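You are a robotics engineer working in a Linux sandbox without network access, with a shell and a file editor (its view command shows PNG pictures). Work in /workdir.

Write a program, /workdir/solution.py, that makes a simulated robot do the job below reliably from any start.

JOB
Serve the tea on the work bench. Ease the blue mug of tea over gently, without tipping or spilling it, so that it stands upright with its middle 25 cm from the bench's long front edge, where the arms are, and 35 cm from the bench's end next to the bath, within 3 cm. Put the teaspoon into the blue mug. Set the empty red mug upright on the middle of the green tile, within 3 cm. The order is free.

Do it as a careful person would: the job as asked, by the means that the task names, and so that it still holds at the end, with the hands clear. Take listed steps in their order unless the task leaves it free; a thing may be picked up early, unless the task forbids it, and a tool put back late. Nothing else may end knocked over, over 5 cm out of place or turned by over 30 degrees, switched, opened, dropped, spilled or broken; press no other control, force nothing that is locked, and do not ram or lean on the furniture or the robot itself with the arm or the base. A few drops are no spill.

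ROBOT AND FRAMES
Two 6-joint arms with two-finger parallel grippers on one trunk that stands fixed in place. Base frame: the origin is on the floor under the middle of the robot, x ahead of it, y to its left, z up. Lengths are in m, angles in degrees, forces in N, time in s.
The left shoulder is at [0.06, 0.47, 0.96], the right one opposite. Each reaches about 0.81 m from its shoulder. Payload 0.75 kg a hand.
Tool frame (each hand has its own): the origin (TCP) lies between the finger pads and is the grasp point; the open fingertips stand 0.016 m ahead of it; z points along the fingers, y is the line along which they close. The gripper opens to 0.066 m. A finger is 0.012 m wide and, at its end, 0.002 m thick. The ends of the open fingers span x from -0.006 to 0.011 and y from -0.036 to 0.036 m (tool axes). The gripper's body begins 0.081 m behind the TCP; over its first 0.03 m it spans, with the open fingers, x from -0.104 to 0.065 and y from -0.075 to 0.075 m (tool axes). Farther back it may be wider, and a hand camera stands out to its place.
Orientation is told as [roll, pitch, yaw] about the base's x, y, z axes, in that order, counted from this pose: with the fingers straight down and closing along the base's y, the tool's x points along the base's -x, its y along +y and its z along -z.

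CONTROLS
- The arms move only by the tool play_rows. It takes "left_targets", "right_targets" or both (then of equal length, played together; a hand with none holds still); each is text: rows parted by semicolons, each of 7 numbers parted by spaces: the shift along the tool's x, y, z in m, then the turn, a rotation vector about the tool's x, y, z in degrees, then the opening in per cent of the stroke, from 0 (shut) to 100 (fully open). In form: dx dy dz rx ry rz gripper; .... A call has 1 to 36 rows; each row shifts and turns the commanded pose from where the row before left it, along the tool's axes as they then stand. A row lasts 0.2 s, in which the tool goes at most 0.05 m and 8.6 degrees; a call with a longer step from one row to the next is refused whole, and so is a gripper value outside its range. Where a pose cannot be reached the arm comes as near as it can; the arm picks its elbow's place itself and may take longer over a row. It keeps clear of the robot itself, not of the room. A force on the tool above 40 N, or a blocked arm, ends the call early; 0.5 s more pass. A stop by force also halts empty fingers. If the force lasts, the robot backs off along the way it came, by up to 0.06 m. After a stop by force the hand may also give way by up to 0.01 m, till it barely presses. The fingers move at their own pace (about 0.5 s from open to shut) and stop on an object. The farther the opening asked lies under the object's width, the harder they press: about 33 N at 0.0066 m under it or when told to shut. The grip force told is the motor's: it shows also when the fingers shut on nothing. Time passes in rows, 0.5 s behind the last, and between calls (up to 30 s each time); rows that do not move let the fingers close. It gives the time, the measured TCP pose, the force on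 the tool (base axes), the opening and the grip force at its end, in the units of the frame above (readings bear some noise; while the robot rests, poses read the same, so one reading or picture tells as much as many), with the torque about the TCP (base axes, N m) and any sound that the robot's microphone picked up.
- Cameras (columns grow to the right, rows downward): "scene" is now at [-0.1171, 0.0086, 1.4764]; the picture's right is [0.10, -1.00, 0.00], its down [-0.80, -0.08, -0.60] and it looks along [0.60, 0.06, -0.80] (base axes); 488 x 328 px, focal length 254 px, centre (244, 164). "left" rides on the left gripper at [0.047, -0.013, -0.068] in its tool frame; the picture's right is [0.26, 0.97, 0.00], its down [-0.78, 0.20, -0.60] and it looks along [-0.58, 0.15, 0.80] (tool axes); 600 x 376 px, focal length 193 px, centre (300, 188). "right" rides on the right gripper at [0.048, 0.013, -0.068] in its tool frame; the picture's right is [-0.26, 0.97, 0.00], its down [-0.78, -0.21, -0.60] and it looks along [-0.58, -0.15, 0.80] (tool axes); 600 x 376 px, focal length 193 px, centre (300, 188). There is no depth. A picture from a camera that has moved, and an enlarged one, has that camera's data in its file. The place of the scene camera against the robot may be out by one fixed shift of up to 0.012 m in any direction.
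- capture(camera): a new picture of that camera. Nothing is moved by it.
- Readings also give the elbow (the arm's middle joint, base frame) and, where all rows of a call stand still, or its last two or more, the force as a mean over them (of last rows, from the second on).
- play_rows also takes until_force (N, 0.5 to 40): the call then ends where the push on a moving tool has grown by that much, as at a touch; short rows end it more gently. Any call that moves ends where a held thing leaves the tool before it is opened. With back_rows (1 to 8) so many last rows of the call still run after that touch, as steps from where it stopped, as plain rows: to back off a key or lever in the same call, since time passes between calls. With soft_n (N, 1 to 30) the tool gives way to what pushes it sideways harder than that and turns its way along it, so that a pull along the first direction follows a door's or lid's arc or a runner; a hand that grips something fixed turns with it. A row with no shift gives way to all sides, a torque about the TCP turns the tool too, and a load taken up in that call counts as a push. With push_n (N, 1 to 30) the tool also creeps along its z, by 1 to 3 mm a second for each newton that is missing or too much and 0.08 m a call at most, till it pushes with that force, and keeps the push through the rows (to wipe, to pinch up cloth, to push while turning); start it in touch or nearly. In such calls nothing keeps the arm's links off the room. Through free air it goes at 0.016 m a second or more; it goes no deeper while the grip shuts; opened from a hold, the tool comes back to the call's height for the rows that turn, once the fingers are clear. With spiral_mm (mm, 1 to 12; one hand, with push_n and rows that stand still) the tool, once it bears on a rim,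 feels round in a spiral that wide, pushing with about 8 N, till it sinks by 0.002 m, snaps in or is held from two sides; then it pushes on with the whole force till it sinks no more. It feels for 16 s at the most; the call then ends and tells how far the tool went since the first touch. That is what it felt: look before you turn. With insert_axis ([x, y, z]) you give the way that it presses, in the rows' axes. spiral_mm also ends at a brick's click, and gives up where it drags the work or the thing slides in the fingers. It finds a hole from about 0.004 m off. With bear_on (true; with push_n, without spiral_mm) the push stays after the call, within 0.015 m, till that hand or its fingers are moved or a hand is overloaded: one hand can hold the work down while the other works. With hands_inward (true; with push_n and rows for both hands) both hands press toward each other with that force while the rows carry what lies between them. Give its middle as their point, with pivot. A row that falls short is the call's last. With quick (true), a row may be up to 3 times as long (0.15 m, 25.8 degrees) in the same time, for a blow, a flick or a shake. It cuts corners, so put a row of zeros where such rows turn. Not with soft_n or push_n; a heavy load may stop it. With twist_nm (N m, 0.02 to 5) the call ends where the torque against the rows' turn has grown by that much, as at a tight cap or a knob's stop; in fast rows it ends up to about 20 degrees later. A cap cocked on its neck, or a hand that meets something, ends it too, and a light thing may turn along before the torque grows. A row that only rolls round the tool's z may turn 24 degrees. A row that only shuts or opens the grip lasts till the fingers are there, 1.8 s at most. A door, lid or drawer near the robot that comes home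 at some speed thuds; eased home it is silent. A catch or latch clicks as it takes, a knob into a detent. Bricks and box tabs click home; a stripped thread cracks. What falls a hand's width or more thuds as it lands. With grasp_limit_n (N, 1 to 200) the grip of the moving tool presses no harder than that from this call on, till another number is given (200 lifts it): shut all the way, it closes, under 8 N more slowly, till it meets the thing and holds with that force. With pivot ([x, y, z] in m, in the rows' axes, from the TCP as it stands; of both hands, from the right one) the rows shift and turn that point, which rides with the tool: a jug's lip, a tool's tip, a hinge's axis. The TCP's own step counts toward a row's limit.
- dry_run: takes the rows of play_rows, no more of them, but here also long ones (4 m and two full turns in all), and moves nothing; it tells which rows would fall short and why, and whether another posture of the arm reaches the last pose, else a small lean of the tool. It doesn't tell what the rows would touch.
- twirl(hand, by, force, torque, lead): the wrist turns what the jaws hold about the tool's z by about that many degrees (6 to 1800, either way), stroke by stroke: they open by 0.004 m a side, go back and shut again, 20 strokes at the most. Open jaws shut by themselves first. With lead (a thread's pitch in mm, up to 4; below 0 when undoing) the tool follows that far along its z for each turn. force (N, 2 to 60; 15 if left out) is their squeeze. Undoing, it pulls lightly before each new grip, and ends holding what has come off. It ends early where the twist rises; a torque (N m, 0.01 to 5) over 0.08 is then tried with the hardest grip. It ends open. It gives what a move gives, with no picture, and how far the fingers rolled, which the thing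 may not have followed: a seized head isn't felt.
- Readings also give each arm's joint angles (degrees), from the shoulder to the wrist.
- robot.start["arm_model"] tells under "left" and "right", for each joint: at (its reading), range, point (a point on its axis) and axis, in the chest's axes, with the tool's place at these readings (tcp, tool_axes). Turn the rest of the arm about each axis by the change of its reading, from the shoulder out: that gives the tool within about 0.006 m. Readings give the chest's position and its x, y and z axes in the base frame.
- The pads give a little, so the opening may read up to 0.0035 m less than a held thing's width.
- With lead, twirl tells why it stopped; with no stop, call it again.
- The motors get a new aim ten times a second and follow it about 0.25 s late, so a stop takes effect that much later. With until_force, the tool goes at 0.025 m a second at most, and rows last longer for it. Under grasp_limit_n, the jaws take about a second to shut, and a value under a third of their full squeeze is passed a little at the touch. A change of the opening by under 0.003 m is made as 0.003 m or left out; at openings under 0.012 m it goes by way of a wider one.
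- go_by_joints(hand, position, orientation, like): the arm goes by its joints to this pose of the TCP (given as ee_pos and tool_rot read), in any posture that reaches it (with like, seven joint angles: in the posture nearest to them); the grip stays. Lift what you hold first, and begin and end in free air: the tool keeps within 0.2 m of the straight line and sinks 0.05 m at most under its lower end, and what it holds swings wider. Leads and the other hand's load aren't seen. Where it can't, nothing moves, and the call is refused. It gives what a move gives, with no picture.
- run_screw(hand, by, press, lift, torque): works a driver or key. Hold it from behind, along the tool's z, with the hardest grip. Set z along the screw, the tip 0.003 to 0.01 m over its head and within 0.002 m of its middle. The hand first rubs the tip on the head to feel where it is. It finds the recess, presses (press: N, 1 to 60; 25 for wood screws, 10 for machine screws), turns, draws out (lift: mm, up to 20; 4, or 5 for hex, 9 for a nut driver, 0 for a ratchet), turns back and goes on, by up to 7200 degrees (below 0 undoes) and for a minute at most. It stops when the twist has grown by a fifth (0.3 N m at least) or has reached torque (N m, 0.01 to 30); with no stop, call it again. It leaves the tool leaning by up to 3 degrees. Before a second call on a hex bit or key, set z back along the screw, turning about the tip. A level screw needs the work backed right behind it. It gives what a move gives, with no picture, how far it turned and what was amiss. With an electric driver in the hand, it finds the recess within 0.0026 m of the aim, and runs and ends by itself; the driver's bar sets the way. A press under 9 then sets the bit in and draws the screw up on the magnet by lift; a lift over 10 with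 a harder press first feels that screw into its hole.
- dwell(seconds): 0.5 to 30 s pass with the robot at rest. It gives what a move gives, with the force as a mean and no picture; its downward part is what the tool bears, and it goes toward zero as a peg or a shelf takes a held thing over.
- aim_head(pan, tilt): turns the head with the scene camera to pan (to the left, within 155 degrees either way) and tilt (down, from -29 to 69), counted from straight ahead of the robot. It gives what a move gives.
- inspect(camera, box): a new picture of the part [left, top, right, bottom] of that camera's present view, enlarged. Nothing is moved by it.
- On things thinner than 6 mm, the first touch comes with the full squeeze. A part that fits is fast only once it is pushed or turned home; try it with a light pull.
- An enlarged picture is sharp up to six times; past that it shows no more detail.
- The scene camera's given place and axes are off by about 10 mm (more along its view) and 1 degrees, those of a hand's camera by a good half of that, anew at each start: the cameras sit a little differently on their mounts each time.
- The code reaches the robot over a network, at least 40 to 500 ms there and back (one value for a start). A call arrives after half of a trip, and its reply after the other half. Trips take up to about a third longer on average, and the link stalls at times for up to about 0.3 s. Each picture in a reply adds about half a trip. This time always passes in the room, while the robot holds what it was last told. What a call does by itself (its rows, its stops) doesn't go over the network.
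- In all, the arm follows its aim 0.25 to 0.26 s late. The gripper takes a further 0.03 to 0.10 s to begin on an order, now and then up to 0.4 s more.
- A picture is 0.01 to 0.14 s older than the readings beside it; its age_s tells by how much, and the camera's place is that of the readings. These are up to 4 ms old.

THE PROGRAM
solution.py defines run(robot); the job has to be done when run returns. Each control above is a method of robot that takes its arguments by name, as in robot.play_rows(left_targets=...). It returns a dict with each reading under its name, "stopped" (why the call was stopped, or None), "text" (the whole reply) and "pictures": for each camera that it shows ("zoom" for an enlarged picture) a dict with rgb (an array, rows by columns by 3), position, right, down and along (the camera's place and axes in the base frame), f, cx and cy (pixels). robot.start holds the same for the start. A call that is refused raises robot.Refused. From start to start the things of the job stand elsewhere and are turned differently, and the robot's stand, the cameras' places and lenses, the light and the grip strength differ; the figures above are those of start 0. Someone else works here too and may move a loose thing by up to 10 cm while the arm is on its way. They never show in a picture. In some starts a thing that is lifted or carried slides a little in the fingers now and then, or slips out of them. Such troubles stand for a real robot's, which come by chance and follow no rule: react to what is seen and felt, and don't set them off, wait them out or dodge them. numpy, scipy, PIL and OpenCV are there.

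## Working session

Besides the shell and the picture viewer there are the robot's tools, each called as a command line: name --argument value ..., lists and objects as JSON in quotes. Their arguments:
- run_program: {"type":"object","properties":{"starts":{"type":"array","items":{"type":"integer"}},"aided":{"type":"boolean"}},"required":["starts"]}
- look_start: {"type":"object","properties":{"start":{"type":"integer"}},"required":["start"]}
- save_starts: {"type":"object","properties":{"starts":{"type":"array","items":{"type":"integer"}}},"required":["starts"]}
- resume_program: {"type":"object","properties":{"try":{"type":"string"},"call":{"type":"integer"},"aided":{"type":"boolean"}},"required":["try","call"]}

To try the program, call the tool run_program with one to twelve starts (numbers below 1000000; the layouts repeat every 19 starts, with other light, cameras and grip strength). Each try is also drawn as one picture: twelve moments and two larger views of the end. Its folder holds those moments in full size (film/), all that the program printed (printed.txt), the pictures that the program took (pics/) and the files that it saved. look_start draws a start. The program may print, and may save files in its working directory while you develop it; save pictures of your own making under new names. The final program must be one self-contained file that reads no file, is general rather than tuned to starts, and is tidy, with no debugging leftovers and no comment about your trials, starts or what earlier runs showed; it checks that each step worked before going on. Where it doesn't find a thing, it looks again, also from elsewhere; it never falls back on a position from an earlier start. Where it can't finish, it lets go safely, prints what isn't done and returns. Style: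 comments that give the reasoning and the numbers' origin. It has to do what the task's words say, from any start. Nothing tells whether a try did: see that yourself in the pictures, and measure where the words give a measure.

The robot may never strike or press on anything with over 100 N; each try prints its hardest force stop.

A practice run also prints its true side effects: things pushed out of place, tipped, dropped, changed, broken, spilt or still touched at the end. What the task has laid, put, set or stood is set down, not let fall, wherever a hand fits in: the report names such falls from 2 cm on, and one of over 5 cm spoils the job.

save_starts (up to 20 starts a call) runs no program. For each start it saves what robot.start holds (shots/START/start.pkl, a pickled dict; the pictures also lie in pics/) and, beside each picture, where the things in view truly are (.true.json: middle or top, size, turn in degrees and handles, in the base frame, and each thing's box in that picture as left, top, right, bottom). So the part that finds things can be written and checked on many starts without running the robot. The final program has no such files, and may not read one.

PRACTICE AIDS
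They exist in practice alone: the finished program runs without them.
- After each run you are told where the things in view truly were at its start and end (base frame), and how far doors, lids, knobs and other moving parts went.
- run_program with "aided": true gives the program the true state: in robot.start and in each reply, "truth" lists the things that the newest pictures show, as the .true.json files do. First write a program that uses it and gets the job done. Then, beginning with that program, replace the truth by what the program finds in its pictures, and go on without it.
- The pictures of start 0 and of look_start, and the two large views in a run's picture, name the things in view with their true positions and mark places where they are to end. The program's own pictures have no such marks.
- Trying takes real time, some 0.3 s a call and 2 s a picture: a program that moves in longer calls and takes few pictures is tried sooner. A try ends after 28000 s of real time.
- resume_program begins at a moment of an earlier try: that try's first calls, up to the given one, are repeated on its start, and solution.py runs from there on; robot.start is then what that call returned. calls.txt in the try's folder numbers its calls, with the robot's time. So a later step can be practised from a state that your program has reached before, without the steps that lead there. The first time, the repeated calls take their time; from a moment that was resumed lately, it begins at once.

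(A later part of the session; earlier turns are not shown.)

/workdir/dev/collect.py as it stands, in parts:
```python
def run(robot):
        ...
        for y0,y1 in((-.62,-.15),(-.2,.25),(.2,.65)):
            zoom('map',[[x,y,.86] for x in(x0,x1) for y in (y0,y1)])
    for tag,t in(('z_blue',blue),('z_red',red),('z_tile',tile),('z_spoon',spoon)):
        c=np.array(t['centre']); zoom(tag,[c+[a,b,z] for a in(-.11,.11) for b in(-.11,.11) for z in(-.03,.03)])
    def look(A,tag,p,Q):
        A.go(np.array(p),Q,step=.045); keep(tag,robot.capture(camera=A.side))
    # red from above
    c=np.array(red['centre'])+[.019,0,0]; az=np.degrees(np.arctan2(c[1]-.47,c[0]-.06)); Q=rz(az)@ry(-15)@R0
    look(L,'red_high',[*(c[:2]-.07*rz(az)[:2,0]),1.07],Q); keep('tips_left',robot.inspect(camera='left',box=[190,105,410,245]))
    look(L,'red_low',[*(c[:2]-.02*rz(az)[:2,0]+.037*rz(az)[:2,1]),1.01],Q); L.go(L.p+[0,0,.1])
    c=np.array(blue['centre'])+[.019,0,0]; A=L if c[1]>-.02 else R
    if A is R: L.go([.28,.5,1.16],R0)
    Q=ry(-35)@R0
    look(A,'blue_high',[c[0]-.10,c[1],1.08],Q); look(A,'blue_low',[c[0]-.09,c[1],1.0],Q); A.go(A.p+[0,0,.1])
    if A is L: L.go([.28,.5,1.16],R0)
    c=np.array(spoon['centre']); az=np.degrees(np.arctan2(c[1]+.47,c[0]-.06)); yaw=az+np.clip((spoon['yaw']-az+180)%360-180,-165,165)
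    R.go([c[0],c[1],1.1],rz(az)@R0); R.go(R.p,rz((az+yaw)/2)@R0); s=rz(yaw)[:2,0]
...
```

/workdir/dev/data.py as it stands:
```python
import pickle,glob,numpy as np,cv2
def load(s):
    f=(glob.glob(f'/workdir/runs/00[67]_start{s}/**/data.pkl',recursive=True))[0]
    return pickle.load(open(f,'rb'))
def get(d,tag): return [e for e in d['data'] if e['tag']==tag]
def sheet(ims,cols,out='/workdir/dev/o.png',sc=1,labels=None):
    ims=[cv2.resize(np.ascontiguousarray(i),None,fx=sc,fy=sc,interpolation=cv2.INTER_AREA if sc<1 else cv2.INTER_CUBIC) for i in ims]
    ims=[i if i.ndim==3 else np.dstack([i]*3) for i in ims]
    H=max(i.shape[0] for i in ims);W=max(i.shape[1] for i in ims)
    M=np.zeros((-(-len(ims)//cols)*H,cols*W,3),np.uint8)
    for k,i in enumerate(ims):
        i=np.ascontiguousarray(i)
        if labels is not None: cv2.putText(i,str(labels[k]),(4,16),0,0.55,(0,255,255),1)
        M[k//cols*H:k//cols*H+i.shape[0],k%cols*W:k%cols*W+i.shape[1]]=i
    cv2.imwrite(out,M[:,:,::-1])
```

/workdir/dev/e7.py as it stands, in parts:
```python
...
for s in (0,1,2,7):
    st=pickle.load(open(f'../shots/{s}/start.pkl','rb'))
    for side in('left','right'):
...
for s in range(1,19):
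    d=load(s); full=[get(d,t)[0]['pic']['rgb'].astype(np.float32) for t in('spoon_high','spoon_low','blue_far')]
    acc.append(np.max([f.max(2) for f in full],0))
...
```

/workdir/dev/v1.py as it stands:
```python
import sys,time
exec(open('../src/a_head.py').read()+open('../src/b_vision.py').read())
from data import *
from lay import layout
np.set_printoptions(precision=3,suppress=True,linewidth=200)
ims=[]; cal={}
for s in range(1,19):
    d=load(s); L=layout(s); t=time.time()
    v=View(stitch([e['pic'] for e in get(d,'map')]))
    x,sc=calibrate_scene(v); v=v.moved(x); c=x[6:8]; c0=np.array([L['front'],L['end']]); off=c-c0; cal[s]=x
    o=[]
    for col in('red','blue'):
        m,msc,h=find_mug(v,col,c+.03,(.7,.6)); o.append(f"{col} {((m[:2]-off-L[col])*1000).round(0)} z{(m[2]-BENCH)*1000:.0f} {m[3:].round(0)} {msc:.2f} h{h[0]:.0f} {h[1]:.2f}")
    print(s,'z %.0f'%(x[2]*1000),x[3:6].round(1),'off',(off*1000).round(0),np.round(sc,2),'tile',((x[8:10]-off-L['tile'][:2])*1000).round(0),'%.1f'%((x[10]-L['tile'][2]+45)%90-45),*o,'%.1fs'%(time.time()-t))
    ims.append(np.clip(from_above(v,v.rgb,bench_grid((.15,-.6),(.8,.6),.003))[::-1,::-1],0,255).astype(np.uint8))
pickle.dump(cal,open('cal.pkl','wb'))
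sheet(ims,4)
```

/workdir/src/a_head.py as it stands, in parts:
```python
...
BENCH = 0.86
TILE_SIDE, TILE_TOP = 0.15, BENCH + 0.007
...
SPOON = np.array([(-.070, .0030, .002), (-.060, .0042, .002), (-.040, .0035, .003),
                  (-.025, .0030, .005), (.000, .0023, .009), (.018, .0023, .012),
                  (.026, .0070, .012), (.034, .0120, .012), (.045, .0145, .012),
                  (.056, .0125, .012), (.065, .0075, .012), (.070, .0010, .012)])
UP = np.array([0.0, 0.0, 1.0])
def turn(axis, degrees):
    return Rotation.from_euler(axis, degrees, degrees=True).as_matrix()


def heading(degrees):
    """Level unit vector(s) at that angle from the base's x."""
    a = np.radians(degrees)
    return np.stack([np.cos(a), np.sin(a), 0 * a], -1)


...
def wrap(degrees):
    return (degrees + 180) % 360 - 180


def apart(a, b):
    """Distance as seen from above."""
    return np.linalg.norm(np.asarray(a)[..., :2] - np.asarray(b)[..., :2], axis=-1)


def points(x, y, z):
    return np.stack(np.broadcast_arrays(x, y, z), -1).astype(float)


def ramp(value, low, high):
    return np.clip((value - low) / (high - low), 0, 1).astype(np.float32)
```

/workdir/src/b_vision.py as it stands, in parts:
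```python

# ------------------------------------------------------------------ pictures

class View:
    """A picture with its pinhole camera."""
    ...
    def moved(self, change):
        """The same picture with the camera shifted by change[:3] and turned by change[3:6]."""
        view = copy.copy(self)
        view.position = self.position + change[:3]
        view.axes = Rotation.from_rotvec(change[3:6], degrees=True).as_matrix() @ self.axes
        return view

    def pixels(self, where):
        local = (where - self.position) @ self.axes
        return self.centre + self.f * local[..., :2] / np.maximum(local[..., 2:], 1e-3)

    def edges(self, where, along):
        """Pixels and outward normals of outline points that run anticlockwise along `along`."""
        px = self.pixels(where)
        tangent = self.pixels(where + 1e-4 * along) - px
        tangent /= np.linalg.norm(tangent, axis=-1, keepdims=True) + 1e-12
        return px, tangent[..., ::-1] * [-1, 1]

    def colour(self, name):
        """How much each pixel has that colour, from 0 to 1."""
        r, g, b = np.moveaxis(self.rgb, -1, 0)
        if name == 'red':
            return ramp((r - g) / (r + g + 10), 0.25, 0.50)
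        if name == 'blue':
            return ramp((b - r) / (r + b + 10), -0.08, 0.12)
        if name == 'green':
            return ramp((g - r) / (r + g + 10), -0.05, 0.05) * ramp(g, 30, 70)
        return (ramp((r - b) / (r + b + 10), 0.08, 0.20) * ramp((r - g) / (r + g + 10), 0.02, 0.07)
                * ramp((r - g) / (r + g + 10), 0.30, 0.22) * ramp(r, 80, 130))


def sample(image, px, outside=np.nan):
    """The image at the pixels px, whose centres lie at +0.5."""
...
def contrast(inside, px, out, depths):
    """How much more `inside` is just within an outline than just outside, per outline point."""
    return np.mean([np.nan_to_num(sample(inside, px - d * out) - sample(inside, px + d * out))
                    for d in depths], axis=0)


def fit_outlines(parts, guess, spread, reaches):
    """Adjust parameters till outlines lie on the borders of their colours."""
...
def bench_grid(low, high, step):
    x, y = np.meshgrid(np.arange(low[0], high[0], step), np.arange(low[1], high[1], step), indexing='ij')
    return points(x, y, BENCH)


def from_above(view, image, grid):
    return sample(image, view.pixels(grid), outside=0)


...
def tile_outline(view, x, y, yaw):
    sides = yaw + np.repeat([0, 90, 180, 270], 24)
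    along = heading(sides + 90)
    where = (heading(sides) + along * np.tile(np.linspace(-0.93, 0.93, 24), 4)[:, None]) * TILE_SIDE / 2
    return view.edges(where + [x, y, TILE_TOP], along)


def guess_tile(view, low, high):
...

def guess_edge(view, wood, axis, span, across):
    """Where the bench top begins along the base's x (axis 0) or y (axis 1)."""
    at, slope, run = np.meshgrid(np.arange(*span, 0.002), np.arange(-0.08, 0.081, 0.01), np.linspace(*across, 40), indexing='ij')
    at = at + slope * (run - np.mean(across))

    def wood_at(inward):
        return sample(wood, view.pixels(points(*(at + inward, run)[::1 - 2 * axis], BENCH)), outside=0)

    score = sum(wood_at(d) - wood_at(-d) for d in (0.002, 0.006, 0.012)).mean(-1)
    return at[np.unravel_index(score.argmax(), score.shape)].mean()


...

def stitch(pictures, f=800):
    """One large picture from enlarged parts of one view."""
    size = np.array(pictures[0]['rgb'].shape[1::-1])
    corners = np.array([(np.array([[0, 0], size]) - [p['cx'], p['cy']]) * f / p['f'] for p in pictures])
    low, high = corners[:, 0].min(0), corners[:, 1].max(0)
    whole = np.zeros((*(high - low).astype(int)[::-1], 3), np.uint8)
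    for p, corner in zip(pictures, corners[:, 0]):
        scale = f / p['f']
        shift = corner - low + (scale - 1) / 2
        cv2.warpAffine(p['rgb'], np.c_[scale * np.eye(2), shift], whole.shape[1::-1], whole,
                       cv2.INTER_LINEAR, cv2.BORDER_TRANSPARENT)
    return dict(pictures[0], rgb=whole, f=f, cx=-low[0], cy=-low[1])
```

View /workdir/dev/o.png

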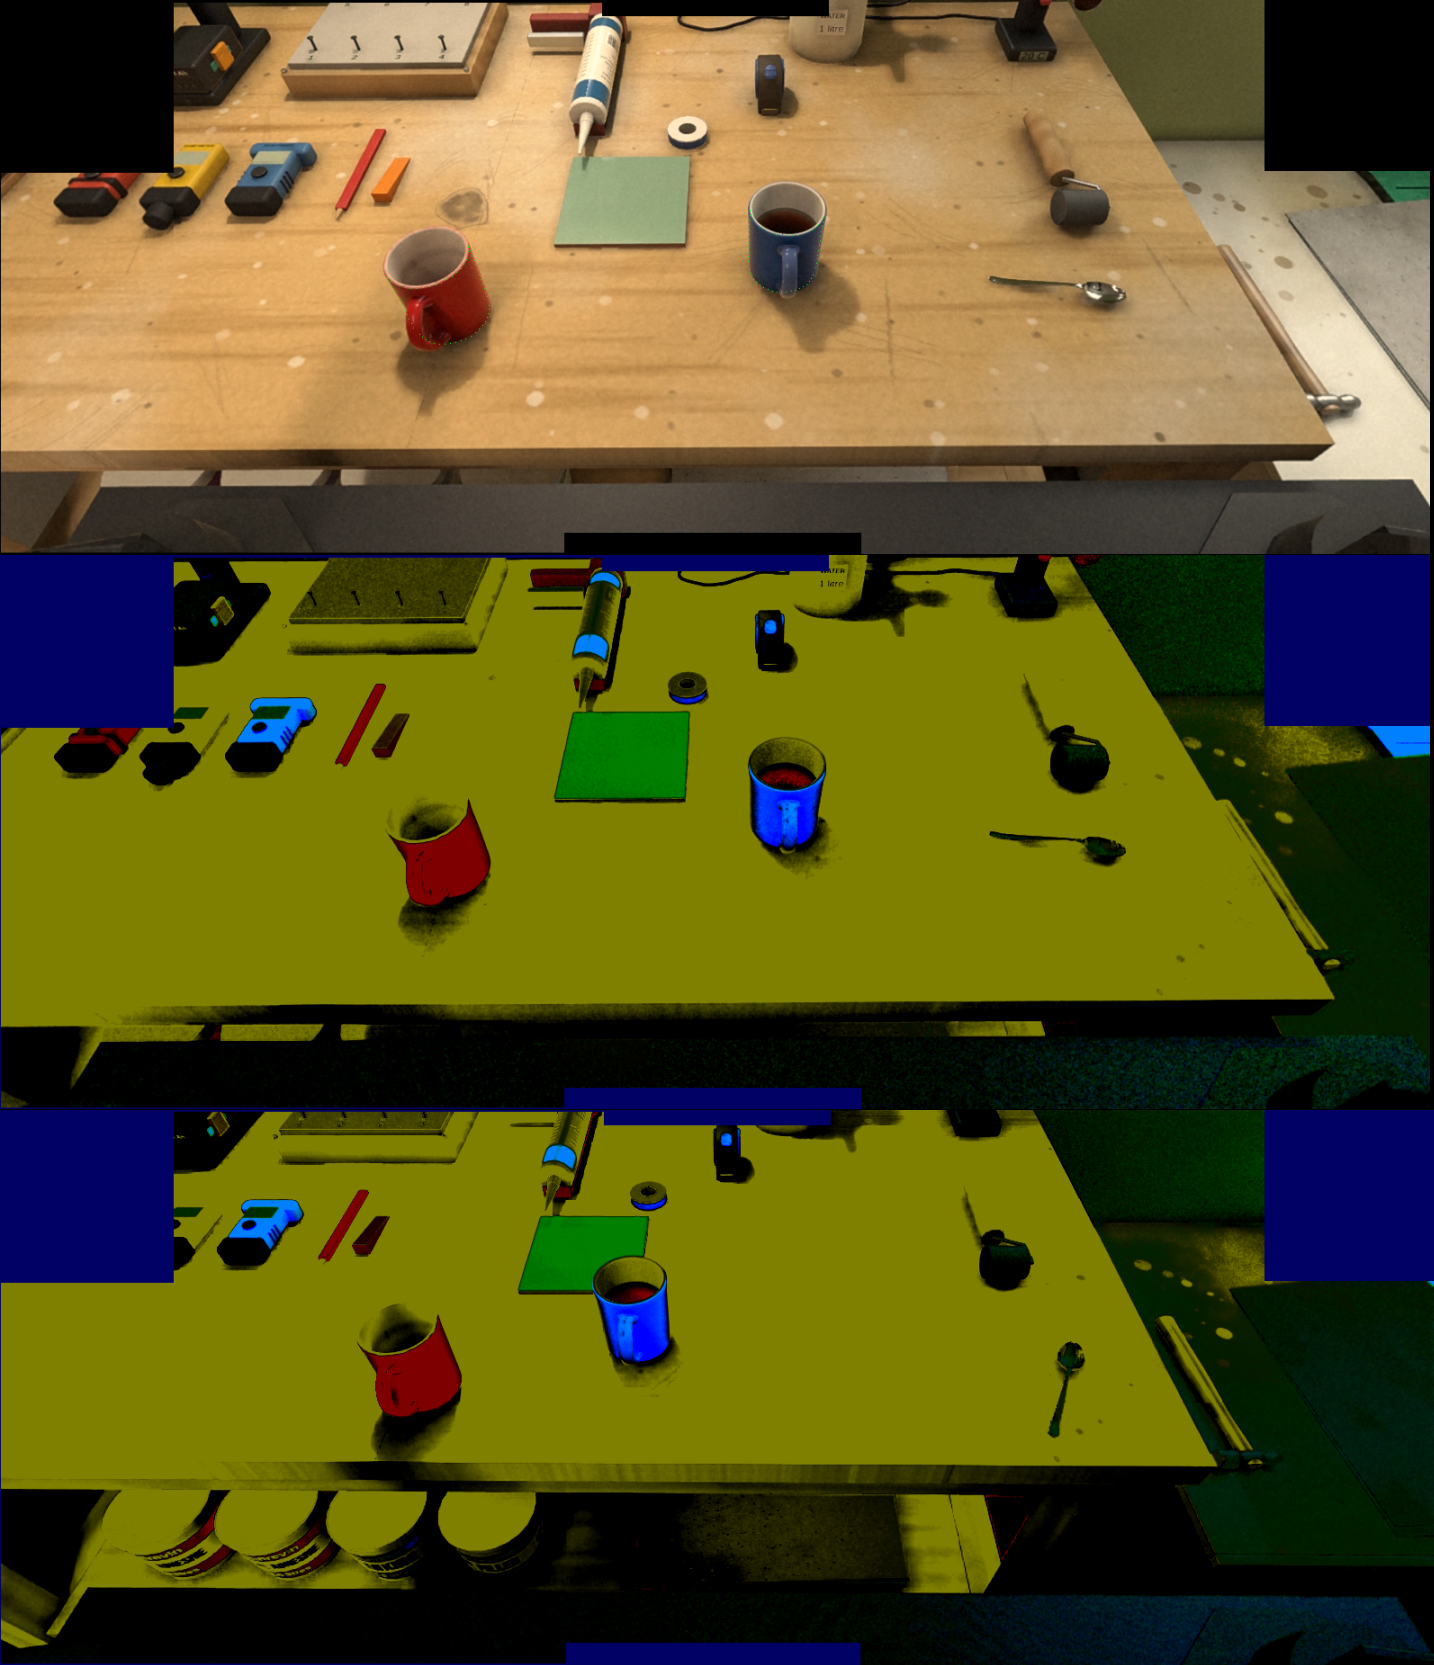

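```bash
cd /workdir/src; python3 - <<'E'
s=open('b_vision.py').read()
a=s.index('def guess_edge'); b=s.index('def stitch')
s=s[:a]+'''def bench_edge(view, wood, axis, span, across):
    """Pixels on the edge at which the bench top begins along the base's x (axis 0) or y (axis 1)."""
    at, slope, run = np.meshgrid(np.arange(*span, 0.001), np.arange(-0.07, 0.071, 0.005),
                                 np.linspace(*across, 50), indexing='ij')
    at = at + slope * (run - np.mean(across))

    def line(inward):
        return view.pixels(points(*(at + inward, run)[::1 - 2 * axis], BENCH))

    score = sum(sample(wood, line(d), 0) - sample(wood, line(-d), 0) for d in (0.001, 0.003, 0.008)).mean(-1)
    return line(0)[np.unravel_index(score.argmax(), score.shape)][[0, -1]]


def calibrate_scene(view):
    wood, green = view.colour('wood'), view.colour('green')
    front = bench_edge(view, wood, 0, (0.1, 0.42), (-0.3, 0.45))
    x0 = view.on_bench(front)[:, 0].mean()
    end = bench_edge(view, wood, 1, (-0.68, -0.25), (x0 + 0.02, 0.8))
    y0 = view.on_bench(end)[:, 1].mean()
    spread = np.array([1e-4, 1e-4, 0.02, 2, 2, 2, 0.1, 0.1, 0.1, 0.1, 20])

    def askew(x):
        seen = view.moved(x).on_bench
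        return np.r_[np.r_[seen(front)[:, 0] - x[6], seen(end)[:, 1] - x[7]] / 0.001, x[:6] / spread[:6]]

    x = least_squares(askew, [0] * 6 + [x0, y0], x_scale=spread[:8]).x
    tile = guess_tile(view.moved(x), x[6:] + 0.02, (0.8, 0.6))
    if tile is None:
        return None
    tile, _ = fit_outlines([(green, lambda t: tile_outline(view.moved(x), *t))], tile, spread[8:], (10, 6))
    run = np.linspace(0.02, 1, 60)
    parts = [(green, lambda x: tile_outline(view.moved(x), *x[8:])),
             (wood, lambda x: view.moved(x).edges(points(x[6], x[7] + 0.9 * run, BENCH), heading(-90))),
             (wood, lambda x: view.moved(x).edges(points(x[6] + 0.5 * run, x[7], BENCH), heading(0)))]
    return fit_outlines(parts, [*x, *tile], spread, (6, 4, 3, 2))


'''+s[b:]
s=s.replace('''    def edges(self''','''    def on_bench(self, px, height=BENCH):
        ray = np.concatenate([(px - self.centre) / self.f, np.ones_like(px[..., :1])], -1) @ self.axes.T
        return self.position + ray * (height - self.position[2]) / ray[..., 2:]

    def edges(self''')
s=s.replace("ramp((r - b) / (r + b + 10), 0.08, 0.20)","ramp((r - b) / (r + b + 10), 0.12, 0.28)").replace("ramp(r, 80, 130))","ramp(r, 90, 170))")
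s=s.replace("* TILE_SIDE / 2\n","* (TILE_SIDE / 2 - 0.001)\n")
s+='''

def oddness(picture, blur):
    """How much each pixel of a bench picture differs from the wood around it, from 0 to 1."""
    level = np.log(picture + 15)
    around = np.log(cv2.medianBlur(np.clip(picture, 0, 255).astype(np.uint8), blur) + np.float32(15))
    r, g, b = np.moveaxis(level - around, -1, 0)
    return ramp(np.sqrt((g / 0.7) ** 2 + ((r - g) / 0.13) ** 2 + ((g - b) / 0.3) ** 2), 0.3, 1.2)


def spoon_probe():
    """Points on the spoon (weight above 0) and on the bare bench around it (below 0), in its own axes."""
    u = np.linspace(-0.068, 0.068, 46)
    half, height = np.interp(u, SPOON[:, 0], SPOON[:, 1]), np.interp(u, SPOON[:, 0], SPOON[:, 2])
    on = [points(u, k * half, height) for k in (-0.7, 0, 0.7)]
    off = [points(u, k * (half + gap), height) for k in (-1, 1) for gap in (0.003, 0.007)]
    off += [points(k * np.linspace(0.072, 0.080, 5), v, z) for k, z in ((-1, 0.002), (1, 0.012)) for v in (-0.003, 0, 0.003)]
    on, off = np.concatenate(on), np.concatenate(off)
    return np.r_[on, off], np.r_[np.full(len(on), 1 / len(on)), np.full(len(off), -1 / len(off))]


def find_spoon(view, low, high):
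    step = 0.001
    low = np.array(low) - 0.08
    grid = bench_grid(low, np.array(high) + 0.08, step) + 0.006 * UP
    odd = oddness(from_above(view, view.rgb, grid), 45)
    probe, weight = spoon_probe()
    coarse = cv2.GaussianBlur(odd, (0, 0), 1.0)[::2, ::2]
    best = []
    for yaw in range(0, 360, 4):
        kernel = np.zeros((81, 81), np.float32)
        cell = np.rint((probe @ turn('z', yaw).T)[:, :2] / (2 * step)).astype(int) + 40
        np.add.at(kernel, tuple(cell.T), weight)
        match = cv2.matchTemplate(coarse, kernel, cv2.TM_CCORR)
        best.append((match.max(), *(low + 2 * step * (np.array(np.unravel_index(match.argmax(), match.shape)) + 40)), yaw))
    odd = cv2.GaussianBlur(odd, (0, 0), 0.8)

    def misfit(x):
        where = probe @ turn('z', x[2]).T + [x[0], x[1], BENCH]
        seen = view.on_bench(view.pixels(where), grid[0, 0, 2])
        return -weight @ sample(odd, ((seen[:, :2] - low) / step + 0.5)[:, ::-1], 0)

    start = np.array(max(best)[1:])
    fit = minimize(misfit, start, method='Nelder-Mead',
                   options=dict(initial_simplex=start + np.r_[np.zeros((1, 3)), np.diag([0.003, 0.003, 2])], xatol=1e-4, fatol=1e-4))
    return fit.x, -fit.fun, odd


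class Grain:
    """The bench top's wood grain as seen from above, by which a hand camera finds its true place."""

    STEP, HALF = 0.001, 22

    def __init__(self, view, low, high):
        self.grid = bench_grid(low, high, self.STEP)
        self.pattern, _ = self.extract(view)

    def extract(self, view):
        r, g, b = np.moveaxis(from_above(view, view.rgb, self.grid), -1, 0)
        bare = cv2.erode(((r > 1.2 * b) & (g > 0.62 * r) & (g < r) & (r > 105)).astype(np.uint8), np.ones((7, 7)))
        level = np.log(b + 10)
        detail = cv2.GaussianBlur(level, (0, 0), 1.3) - cv2.GaussianBlur(level, (0, 0), 5)
        return np.clip(detail, -0.15, 0.15) * bare, bare

    def matches(self, view, reach):
        pattern, bare = self.extract(view)
        known, h = np.pad(self.pattern, reach), self.HALF
        pairs = []
        for i in range(h, pattern.shape[0] - h, 16):
            for j in range(h, pattern.shape[1] - h, 16):
                here = self.grid[i, j]
                if bare[i - h:i + h, j - h:j + h].mean() < 0.85 or apart(here, view.position) > 0.36:
                    continue
                match = cv2.matchTemplate(known[i - h:i + h + 2 * reach, j - h:j + h + 2 * reach],
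                                          pattern[i - h:i + h, j - h:j + h], cv2.TM_CCOEFF_NORMED)
                _, best, _, (v, u) = cv2.minMaxLoc(match)
                if best > 0.45:
                    pairs.append([*view.pixels(here), *(here + self.STEP * np.array([u - reach, v - reach, 0]))])
        pairs = np.reshape(pairs, (-1, 5))
        return pairs[:, :2], pairs[:, 2:]

    def correction(self, view):
        x, spread = np.zeros(6), np.array([0.02] * 3 + [4] * 3)
        rng = np.random.default_rng(0)
        for reach in (60, 20, 6):
            px, spots = self.matches(view.moved(x), reach)
            if len(px) < 10:
                return None, 0

            def misses(x, some=slice(None)):
                return view.moved(x).pixels(spots[some]) - px[some]

            def solve(some):
                return least_squares(lambda x: np.r_[misses(x, some).ravel(), x / spread], x, x_scale=spread).x

            def agreeing(x):
                return np.linalg.norm(misses(x), axis=1) < 1.5 + reach / 30

            x = max([x] + [solve(rng.choice(len(px), 3, replace=False)) for _ in range(reach)], key=lambda x: agreeing(x).sum())
            for _ in range(2):
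                x = solve(agreeing(x))
        return x, (agreeing(x).sum(),len(px))
'''
open('b_vision.py','w').write(s)
E
cd ../dev; python3 - <<'E'
s=open('v1.py').read()
s=s.replace("    print(s,","    sp,ssc,odd=find_spoon(v,c+.01,(.62,.3)); o.append(f\"spoon {((sp[:2]-off-L['spoon'][:2])*1000).round(0)} {wrap(sp[2]-L['spoon'][2]):.0f} {ssc:.2f}\")\n    print(s,")
s=s.replace(" z{(m[2]-BENCH)*1000:.0f} {m[3:].round(0)}","").replace(" h{h[0]:.0f} {h[1]:.2f}","")
open('v1.py','w').write(s)
E
python3 v1.py
```

```text
1 z -13 [1.3 0.7 0.5] off [ -0. -18.] [0.91 0.77 0.88] tile [ 0. -2.] -0.2 red [1. 1.] 0.58 blue [ 4. -2.] 0.51 spoon [ 99. 411.] 78 0.68 0.8s
2 z -2 [ 0.2  0.9 -1.2] off [-1. -4.] [0.74 0.86 0.87] tile [-0. -2.] -0.1 red [1. 2.] 0.60 blue [1. 0.] 0.55 spoon [ 0. -2.] 1 0.74 0.7s
3 z -1 [-0.1 -0.3 -0.1] off [8. 1.] [0.73 0.77 0.85] tile [-0. -4.] -0.2 red [ 1. -3.] 0.54 blue [ 2. -4.] 0.56 spoon [ 90. 410.] 110 0.63 0.7s
4 z -7 [-0.4  0.3 -0.4] off [-14.  -3.] [0.93 0.82 0.88] tile [0. 3.] 0.4 red [0. 6.] 0.55 blue [2. 4.] 0.51 spoon [0. 1.] -0 0.74 0.7s
5 z -1 [ 0.2  0.5 -0.1] off [ 3. 15.] [0.7  0.82 0.84] tile [-1. -1.] 0.0 red [2. 1.] 0.59 blue [ 4. -2.] 0.58 spoon [-2. -2.] 1 0.80 0.7s
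6 z 1 [0.1 0.  0.3] off [-4. 11.] [0.74 0.79 0.88] tile [-1. -3.] 0.2 red [0. 0.] 0.59 blue [ 3. -2.] 0.50 spoon [148. 438.] 83 0.66 0.7s
7 z -3 [-0.7  0.7  0.5] off [-9. -9.] [0.8  0.76 0.84] tile [-1. -2.] 0.1 red [ 2. -1.] 0.56 blue [ 3. -2.] 0.52 spoon [202. 463.] -93 0.64 0.7s
8 z -1 [-0.3  0.2  0.2] off [-3. 16.] [0.8  0.83 0.86] tile [ 1. -3.] -0.2 red [1. 0.] 0.55 blue [ 3. -2.] 0.51 spoon [-1. -2.] 0 0.83 0.7s
9 z -10 [-0.4 -0.7 -0.3] off [-14.   8.] [0.86 0.81 0.91] tile [ 0. -2.] -0.1 red [1. 2.] 0.59 blue [ 4. -2.] 0.54 spoon [-29. 484.] -171 0.65 0.7s
10 z -10 [0.6 0.  0.8] off [-7. 12.] [0.75 0.71 0.88] tile [ 1. -2.] -0.0 red [1. 0.] 0.56 blue [ 3. -3.] 0.51 spoon [-2. -2.] 0 0.65 0.6s
11 z 8 [ 0.8  0.3 -0.4] off [10. -3.] [0.78 0.73 0.85] tile [ 1. -2.] 0.1 red [ 2. -2.] 0.53 blue [ 4. -3.] 0.50 spoon [-0. -3.] 0 0.81 0.6s
12 z -10 [-1.2  0.9 -0.5] off [  2. -12.] [0.77 0.85 0.84] tile [-1. -1.] -0.2 red [1. 1.] 0.51 blue [2. 0.] 0.54 spoon [-1. -1.] 1 0.82 0.7s
13 z -6 [ 0.3 -1.  -0.5] off [ 1. 10.] [0.96 0.79 0.83] tile [-0. -2.] -0.1 red [ 1. -0.] 0.49 blue [ 3. -2.] 0.51 spoon [107. 315.] 89 0.69 0.7s
14 z -12 [-0.1  0.7 -1.1] off [-14.  18.] [0.89 0.82 0.84] tile [ 0. -3.] 0.0 red [ 0. -0.] 0.56 blue [ 3. -3.] 0.50 spoon [-2. -3.] 0 0.81 0.7s
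15 z -4 [ 0.7 -0.1 -0.4] off [-10.  11.] [0.68 0.82 0.82] tile [ 0. -3.] -0.1 red [0. 0.] 0.50 blue [ 4. -4.] 0.61 spoon [ 0. -2.] 0 0.74 0.7s
16 z 1 [ 0.4 -0.1  0.6] off [ 8. 10.] [0.62 0.83 0.82] tile [0. 2.] -0.3 red [1. 4.] 0.55 blue [2. 1.] 0.61 spoon [-1. -1.] 1 0.83 0.7s
17 z -1 [ 1.4 -0.2  0. ] off [-4. 22.] [0.85 0.76 0.84] tile [ 1. -4.] 0.3 red [ 2. -1.] 0.57 blue [ 3. -4.] 0.58 spoon [ 0. -5.] 0 0.72 0.7s
18 z -10 [ 0.4 -0.1 -0.2] off [ -7. -16.] [0.92 0.82 0.75] tile [ 0. -0.] 0.0 red [1. 3.] 0.53 blue [4. 0.] 0.48 spoon [ 59. 482.] 5 0.69 0.7s
```

```bash
cd /workdir/dev; cat > v2.py <<'E'
exec(open('../src/a_head.py').read()+open('../src/b_vision.py').read())
from data import *
from lay import layout
cal=pickle.load(open('cal.pkl','rb')); ims=[]
for s in(1,3,6,7,9,13):
    v=View(stitch([e['pic'] for e in get(load(s),'map')])).moved(cal[s]); low=cal[s][6:8]+.01
    sp,ssc,odd=find_spoon(v,low,(.62,.3)); im=np.dstack([(odd*255).astype(np.uint8)]*3)
    for u in(-.07,.07): q=(sp[:2]+u*heading(sp[2])[:2]-low+.08)*1000; cv2.circle(im,(int(q[1]),int(q[0])),4,(255,0,0) if u>0 else (0,255,0),-1)
    ims.append(im[::-1,::-1])
sheet(ims,2,sc=.85)
E
python3 v2.py
```

```text
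(no output)
```

View /workdir/dev/o.png

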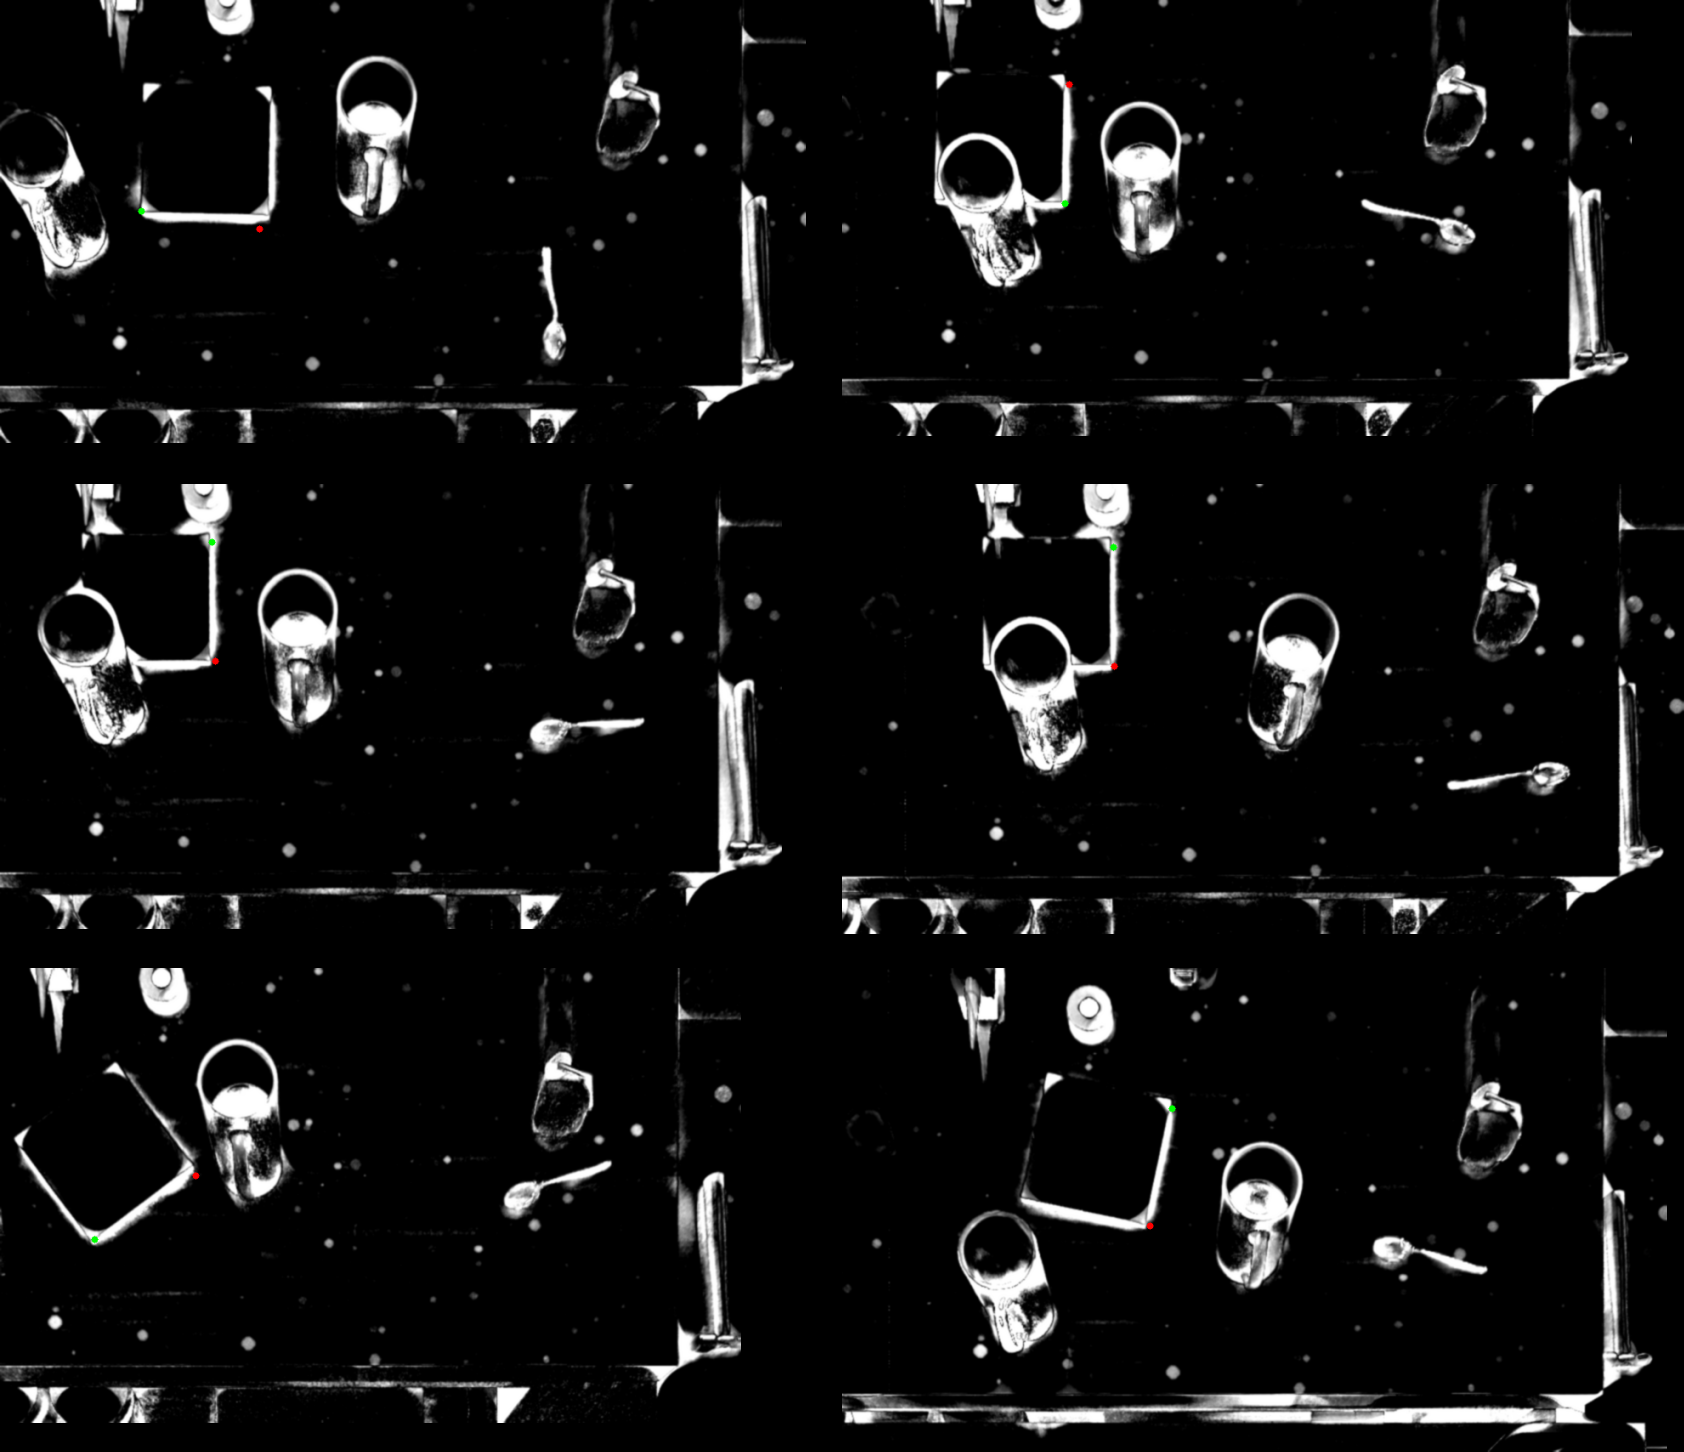

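```bash
cd /workdir/src; python3 - <<'E'
s=open('b_vision.py').read()
a=s.index('def oddness'); b=s.index('def spoon_probe')
s=s[:a]+'''def is_wood(rgb):
    r, g, b = np.moveaxis(rgb, -1, 0)
    return (r > 1.2 * b) & (g > 0.62 * r) & (g < 0.95 * r) & (r > 85)


def oddness(picture):
    """How much each pixel of a bench picture differs from the wood around it, from 0 to 1."""
    around = cv2.medianBlur(np.clip(picture, 0, 255).astype(np.uint8), 51).astype(np.float32)
    r, g, b = np.moveaxis(np.log((picture + 15) / (around + 15)), -1, 0)
    odd = ramp(np.sqrt((g / 1.0) ** 2 + ((r - g) / 0.13) ** 2 + ((g - b) / 0.3) ** 2), 0.3, 1.2)
    odd[cv2.erode(is_wood(around).astype(np.uint8), np.ones((17, 17))) == 0] = 0.4
    return odd


'''+s[b:]
s=s.replace("grid), 45)","grid))").replace("""        r, g, b = np.moveaxis(from_above(view, view.rgb, self.grid), -1, 0)
        bare = cv2.erode(((r > 1.2 * b) & (g > 0.62 * r) & (g < r) & (r > 105)).astype(np.uint8), np.ones((7, 7)))
        level = np.log(b + 10)
""","""        rgb = from_above(view, view.rgb, self.grid)
        bare = cv2.erode(is_wood(rgb).astype(np.uint8), np.ones((7, 7)))
        level = np.log(rgb[..., 2] + 10)
""")
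open('b_vision.py','w').write(s)
E
cd ../dev; python3 v1.py | sed 's/.*spoon/spoon/' | tr '\n' ';'; echo; cat > v3.py <<'E'
exec(open('../src/a_head.py').read()+open('../src/b_vision.py').read())
from data import *
np.set_printoptions(precision=4,suppress=True,linewidth=200)
def cam(side,rgb):
    m=1 if side=='right' else -1
    return View(dict(rgb=rgb,position=[.048,.0125*m,-.0675],right=[-.2565*m,.9665,0],down=[-.7758,-.206*m,-.5965],along=[-.5768,-.1528*m,.8025],f=193,cx=300,cy=188))
def outline(v,g):
    A,B=np.array([.006,g[0],.016]),np.array([-.006,g[1],.016]); dA,dB=np.array([g[2],g[3],-1]),np.array([g[4],g[5],-1])
    t=np.linspace(.002,.025,12)[:,None]; u=np.linspace(.15,.85,12)[:,None]
    W=np.r_[A+t*dA,A+u*(B-A),B+t*dB]; T=np.repeat([-dA,B-A,dB],12,0); M=np.array([1,-1,1])
    return v.edges(np.r_[W,W*M],np.r_[T,-T*M])
S=[]
for s in range(1,19):
    d=load(s); st=pickle.load(open(f'../shots/{s}/start.pkl','rb'))
    for side,tags in(('right',('spoon_high','spoon_low','blue_far')),('left',('red_high','red_low'))):
        pics=[get(d,t)[0]['pic'] for t in tags]+[st['pictures'][side]]
        br=np.max([View(p).rgb.max(2) for p in pics],0)
        S.append((s,side,cam(side,pics[0]['rgb']),ramp(br,170,70)))
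g=np.array([.035,.034,.15,.1,-.1,.1])
for it in range(5):
    X=[];TG=[];SC=[]
    for s,side,v,dark in S:
        c=np.stack(np.meshgrid(*[np.arange(-.02,.021,.002)]*3),-1).reshape(-1,3) if it==0 else None
        if it==0:
            sc=[contrast(dark,*outline(v.moved(np.r_[k,0,0,0]),g),(2,5)).mean() for k in c[::3]]; x0=np.r_[c[::3][np.argmax(sc)],0,0,0]
        else: x0=np.r_[XP[len(X)][:3],0,0,0]
        x,(sc,)=fit_outlines([(dark,lambda x:outline(v.moved(x),g))],x0,[.01]*3+[.3]*3,(8,5,3))
        px,out=outline(v.moved(x),g); off=np.arange(-5,5.1,.1); stp=contrast(dark,px+out*off[:,None,None],out,(.6,1.2,1.8)); TG.append((px+out*off[stp.argmax(0),None],out,ramp(stp.max(0),.2,.6))); X.append(x); SC.append(sc)
    def res(p):
        r=[]
        for i,(s,side,v,dark) in enumerate(S):
            x=p[6+6*i:12+6*i]; r+=[((outline(v.moved(x),p[:6])[0]-TG[i][0])*TG[i][1]).sum(1)*TG[i][2],x/([.006]*3+[.6]*3)]
        return np.concatenate(r)
    f=least_squares(res,np.r_[g,np.ravel(X)],x_scale=np.r_[[.002]*2,[.1]*4,([.006]*3+[.6]*3)*len(S)],loss='soft_l1',max_nfev=8); g=f.x[:6]; XP=f.x[6:].reshape(-1,6)
    print(g,np.median(abs(f.fun)),np.round(np.sort(SC)[[0,1,2,18]],2))
print(XP[::2].mean(0),XP[1::2].mean(0),XP.std(0)); print((XP[:,:3]*1000).round(0).T)
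ims=[]
for (s,side,v,dark),x in list(zip(S,XP))[:12]:
    im=np.dstack([cv2.resize((255-dark[90:260,150:480]*200).astype(np.uint8),None,fx=1.5,fy=1.5)]*3)
    for q in (outline(v.moved(x),g)[0]-[150,90])*1.5: cv2.circle(im,(int(q[0]),int(q[1])),1,(255,0,0),-1)
    ims.append(im)
sheet(ims,3)
E
time python3 v3.py
```

```text
spoon [-0. -2.] 1 0.76 0.7s;spoon [ 0. -2.] 0 0.76 0.7s;spoon [-0. -2.] 0 0.60 0.6s;spoon [0. 1.] -0 0.74 0.7s;spoon [-2. -2.] 1 0.80 0.6s;spoon [-0. -2.] 1 0.71 0.6s;spoon [-0. -0.] -0 0.63 0.7s;spoon [-1. -2.] 0 0.84 0.6s;spoon [-0. -1.] -0 0.79 0.6s;spoon [-2. -2.] 0 0.60 0.6s;spoon [-1. -2.] 0 0.83 0.6s;spoon [-1. -1.] 1 0.83 0.7s;spoon [ 0. -1.] 1 0.73 0.6s;spoon [-2. -3.] 0 0.81 0.7s;spoon [ 0. -2.] -0 0.77 0.7s;spoon [-1. -1.] 1 0.83 0.6s;spoon [-0. -5.] 1 0.73 0.7s;spoon [0. 1.] -0 0.62 0.7s;
[ 0.0344  0.0348  0.1755  0.3153 -0.2339  0.0694] 0.23428213560561972 [0.57 0.6  0.6  0.64]
[ 0.0348  0.0353  0.1898  0.4352 -0.2669  0.0656] 0.20607838725046573 [0.82 0.82 0.86 0.9 ]
[ 0.037   0.0372  0.1957  0.4622 -0.2943  0.0724] 0.1601600804579477 [0.9  0.95 0.95 0.99]
[ 0.037   0.0371  0.194   0.4642 -0.2884  0.0701] 0.15194871310452668 [0.9  0.95 0.95 0.99]
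[ 0.037   0.0371  0.1938  0.4644 -0.29    0.0711] 0.15507861764568842 [0.9  0.95 0.95 0.99]
[ 0.0008  0.0024 -0.0089 -0.1197 -0.0446  0.09  ] [ 0.0012 -0.0026 -0.0092  0.169  -0.067  -0.2828] [0.0052 0.0045 0.0058 0.3493 0.1959 0.4286]
[[ -5.   5.  -5.   3.   4.  -9.  -0.   1.   4.   9.   4.  -1.   2.  -0.   3.  -5.  -4.   8. -14.  -0.   7.   1.  -1.   1.   8.   3.  -3.   4.   7.  -6.  -0.   2.   5.  -4.   4.  10.]
 [  3.  -4.  -1.   0.   7.  -7.   7.  -4.   4.  -3.  13.  -3.   0.  -0.   2.   1.   0.  -1.  -1.  -7.  -1.   6.  -2.  -4.   4.  -4.   1. -10.  -1.  -1.   3.  -1.   1.   2.   4.  -7.]
 [-11. -10.   4. -12. -14.  -7.  -4. -11.  -6. -15. -19.  -8.  -8.  -0.  -9.  -6.  -4. -13.   3.  -4. -17.  -5.  -5.  -7. -13. -11.  -2. -13. -10. -10.  -8. -14. -12.  -6. -26. -12.]]
real	0m42.202s
user	0m46.893s
sys	0m0.144s
```

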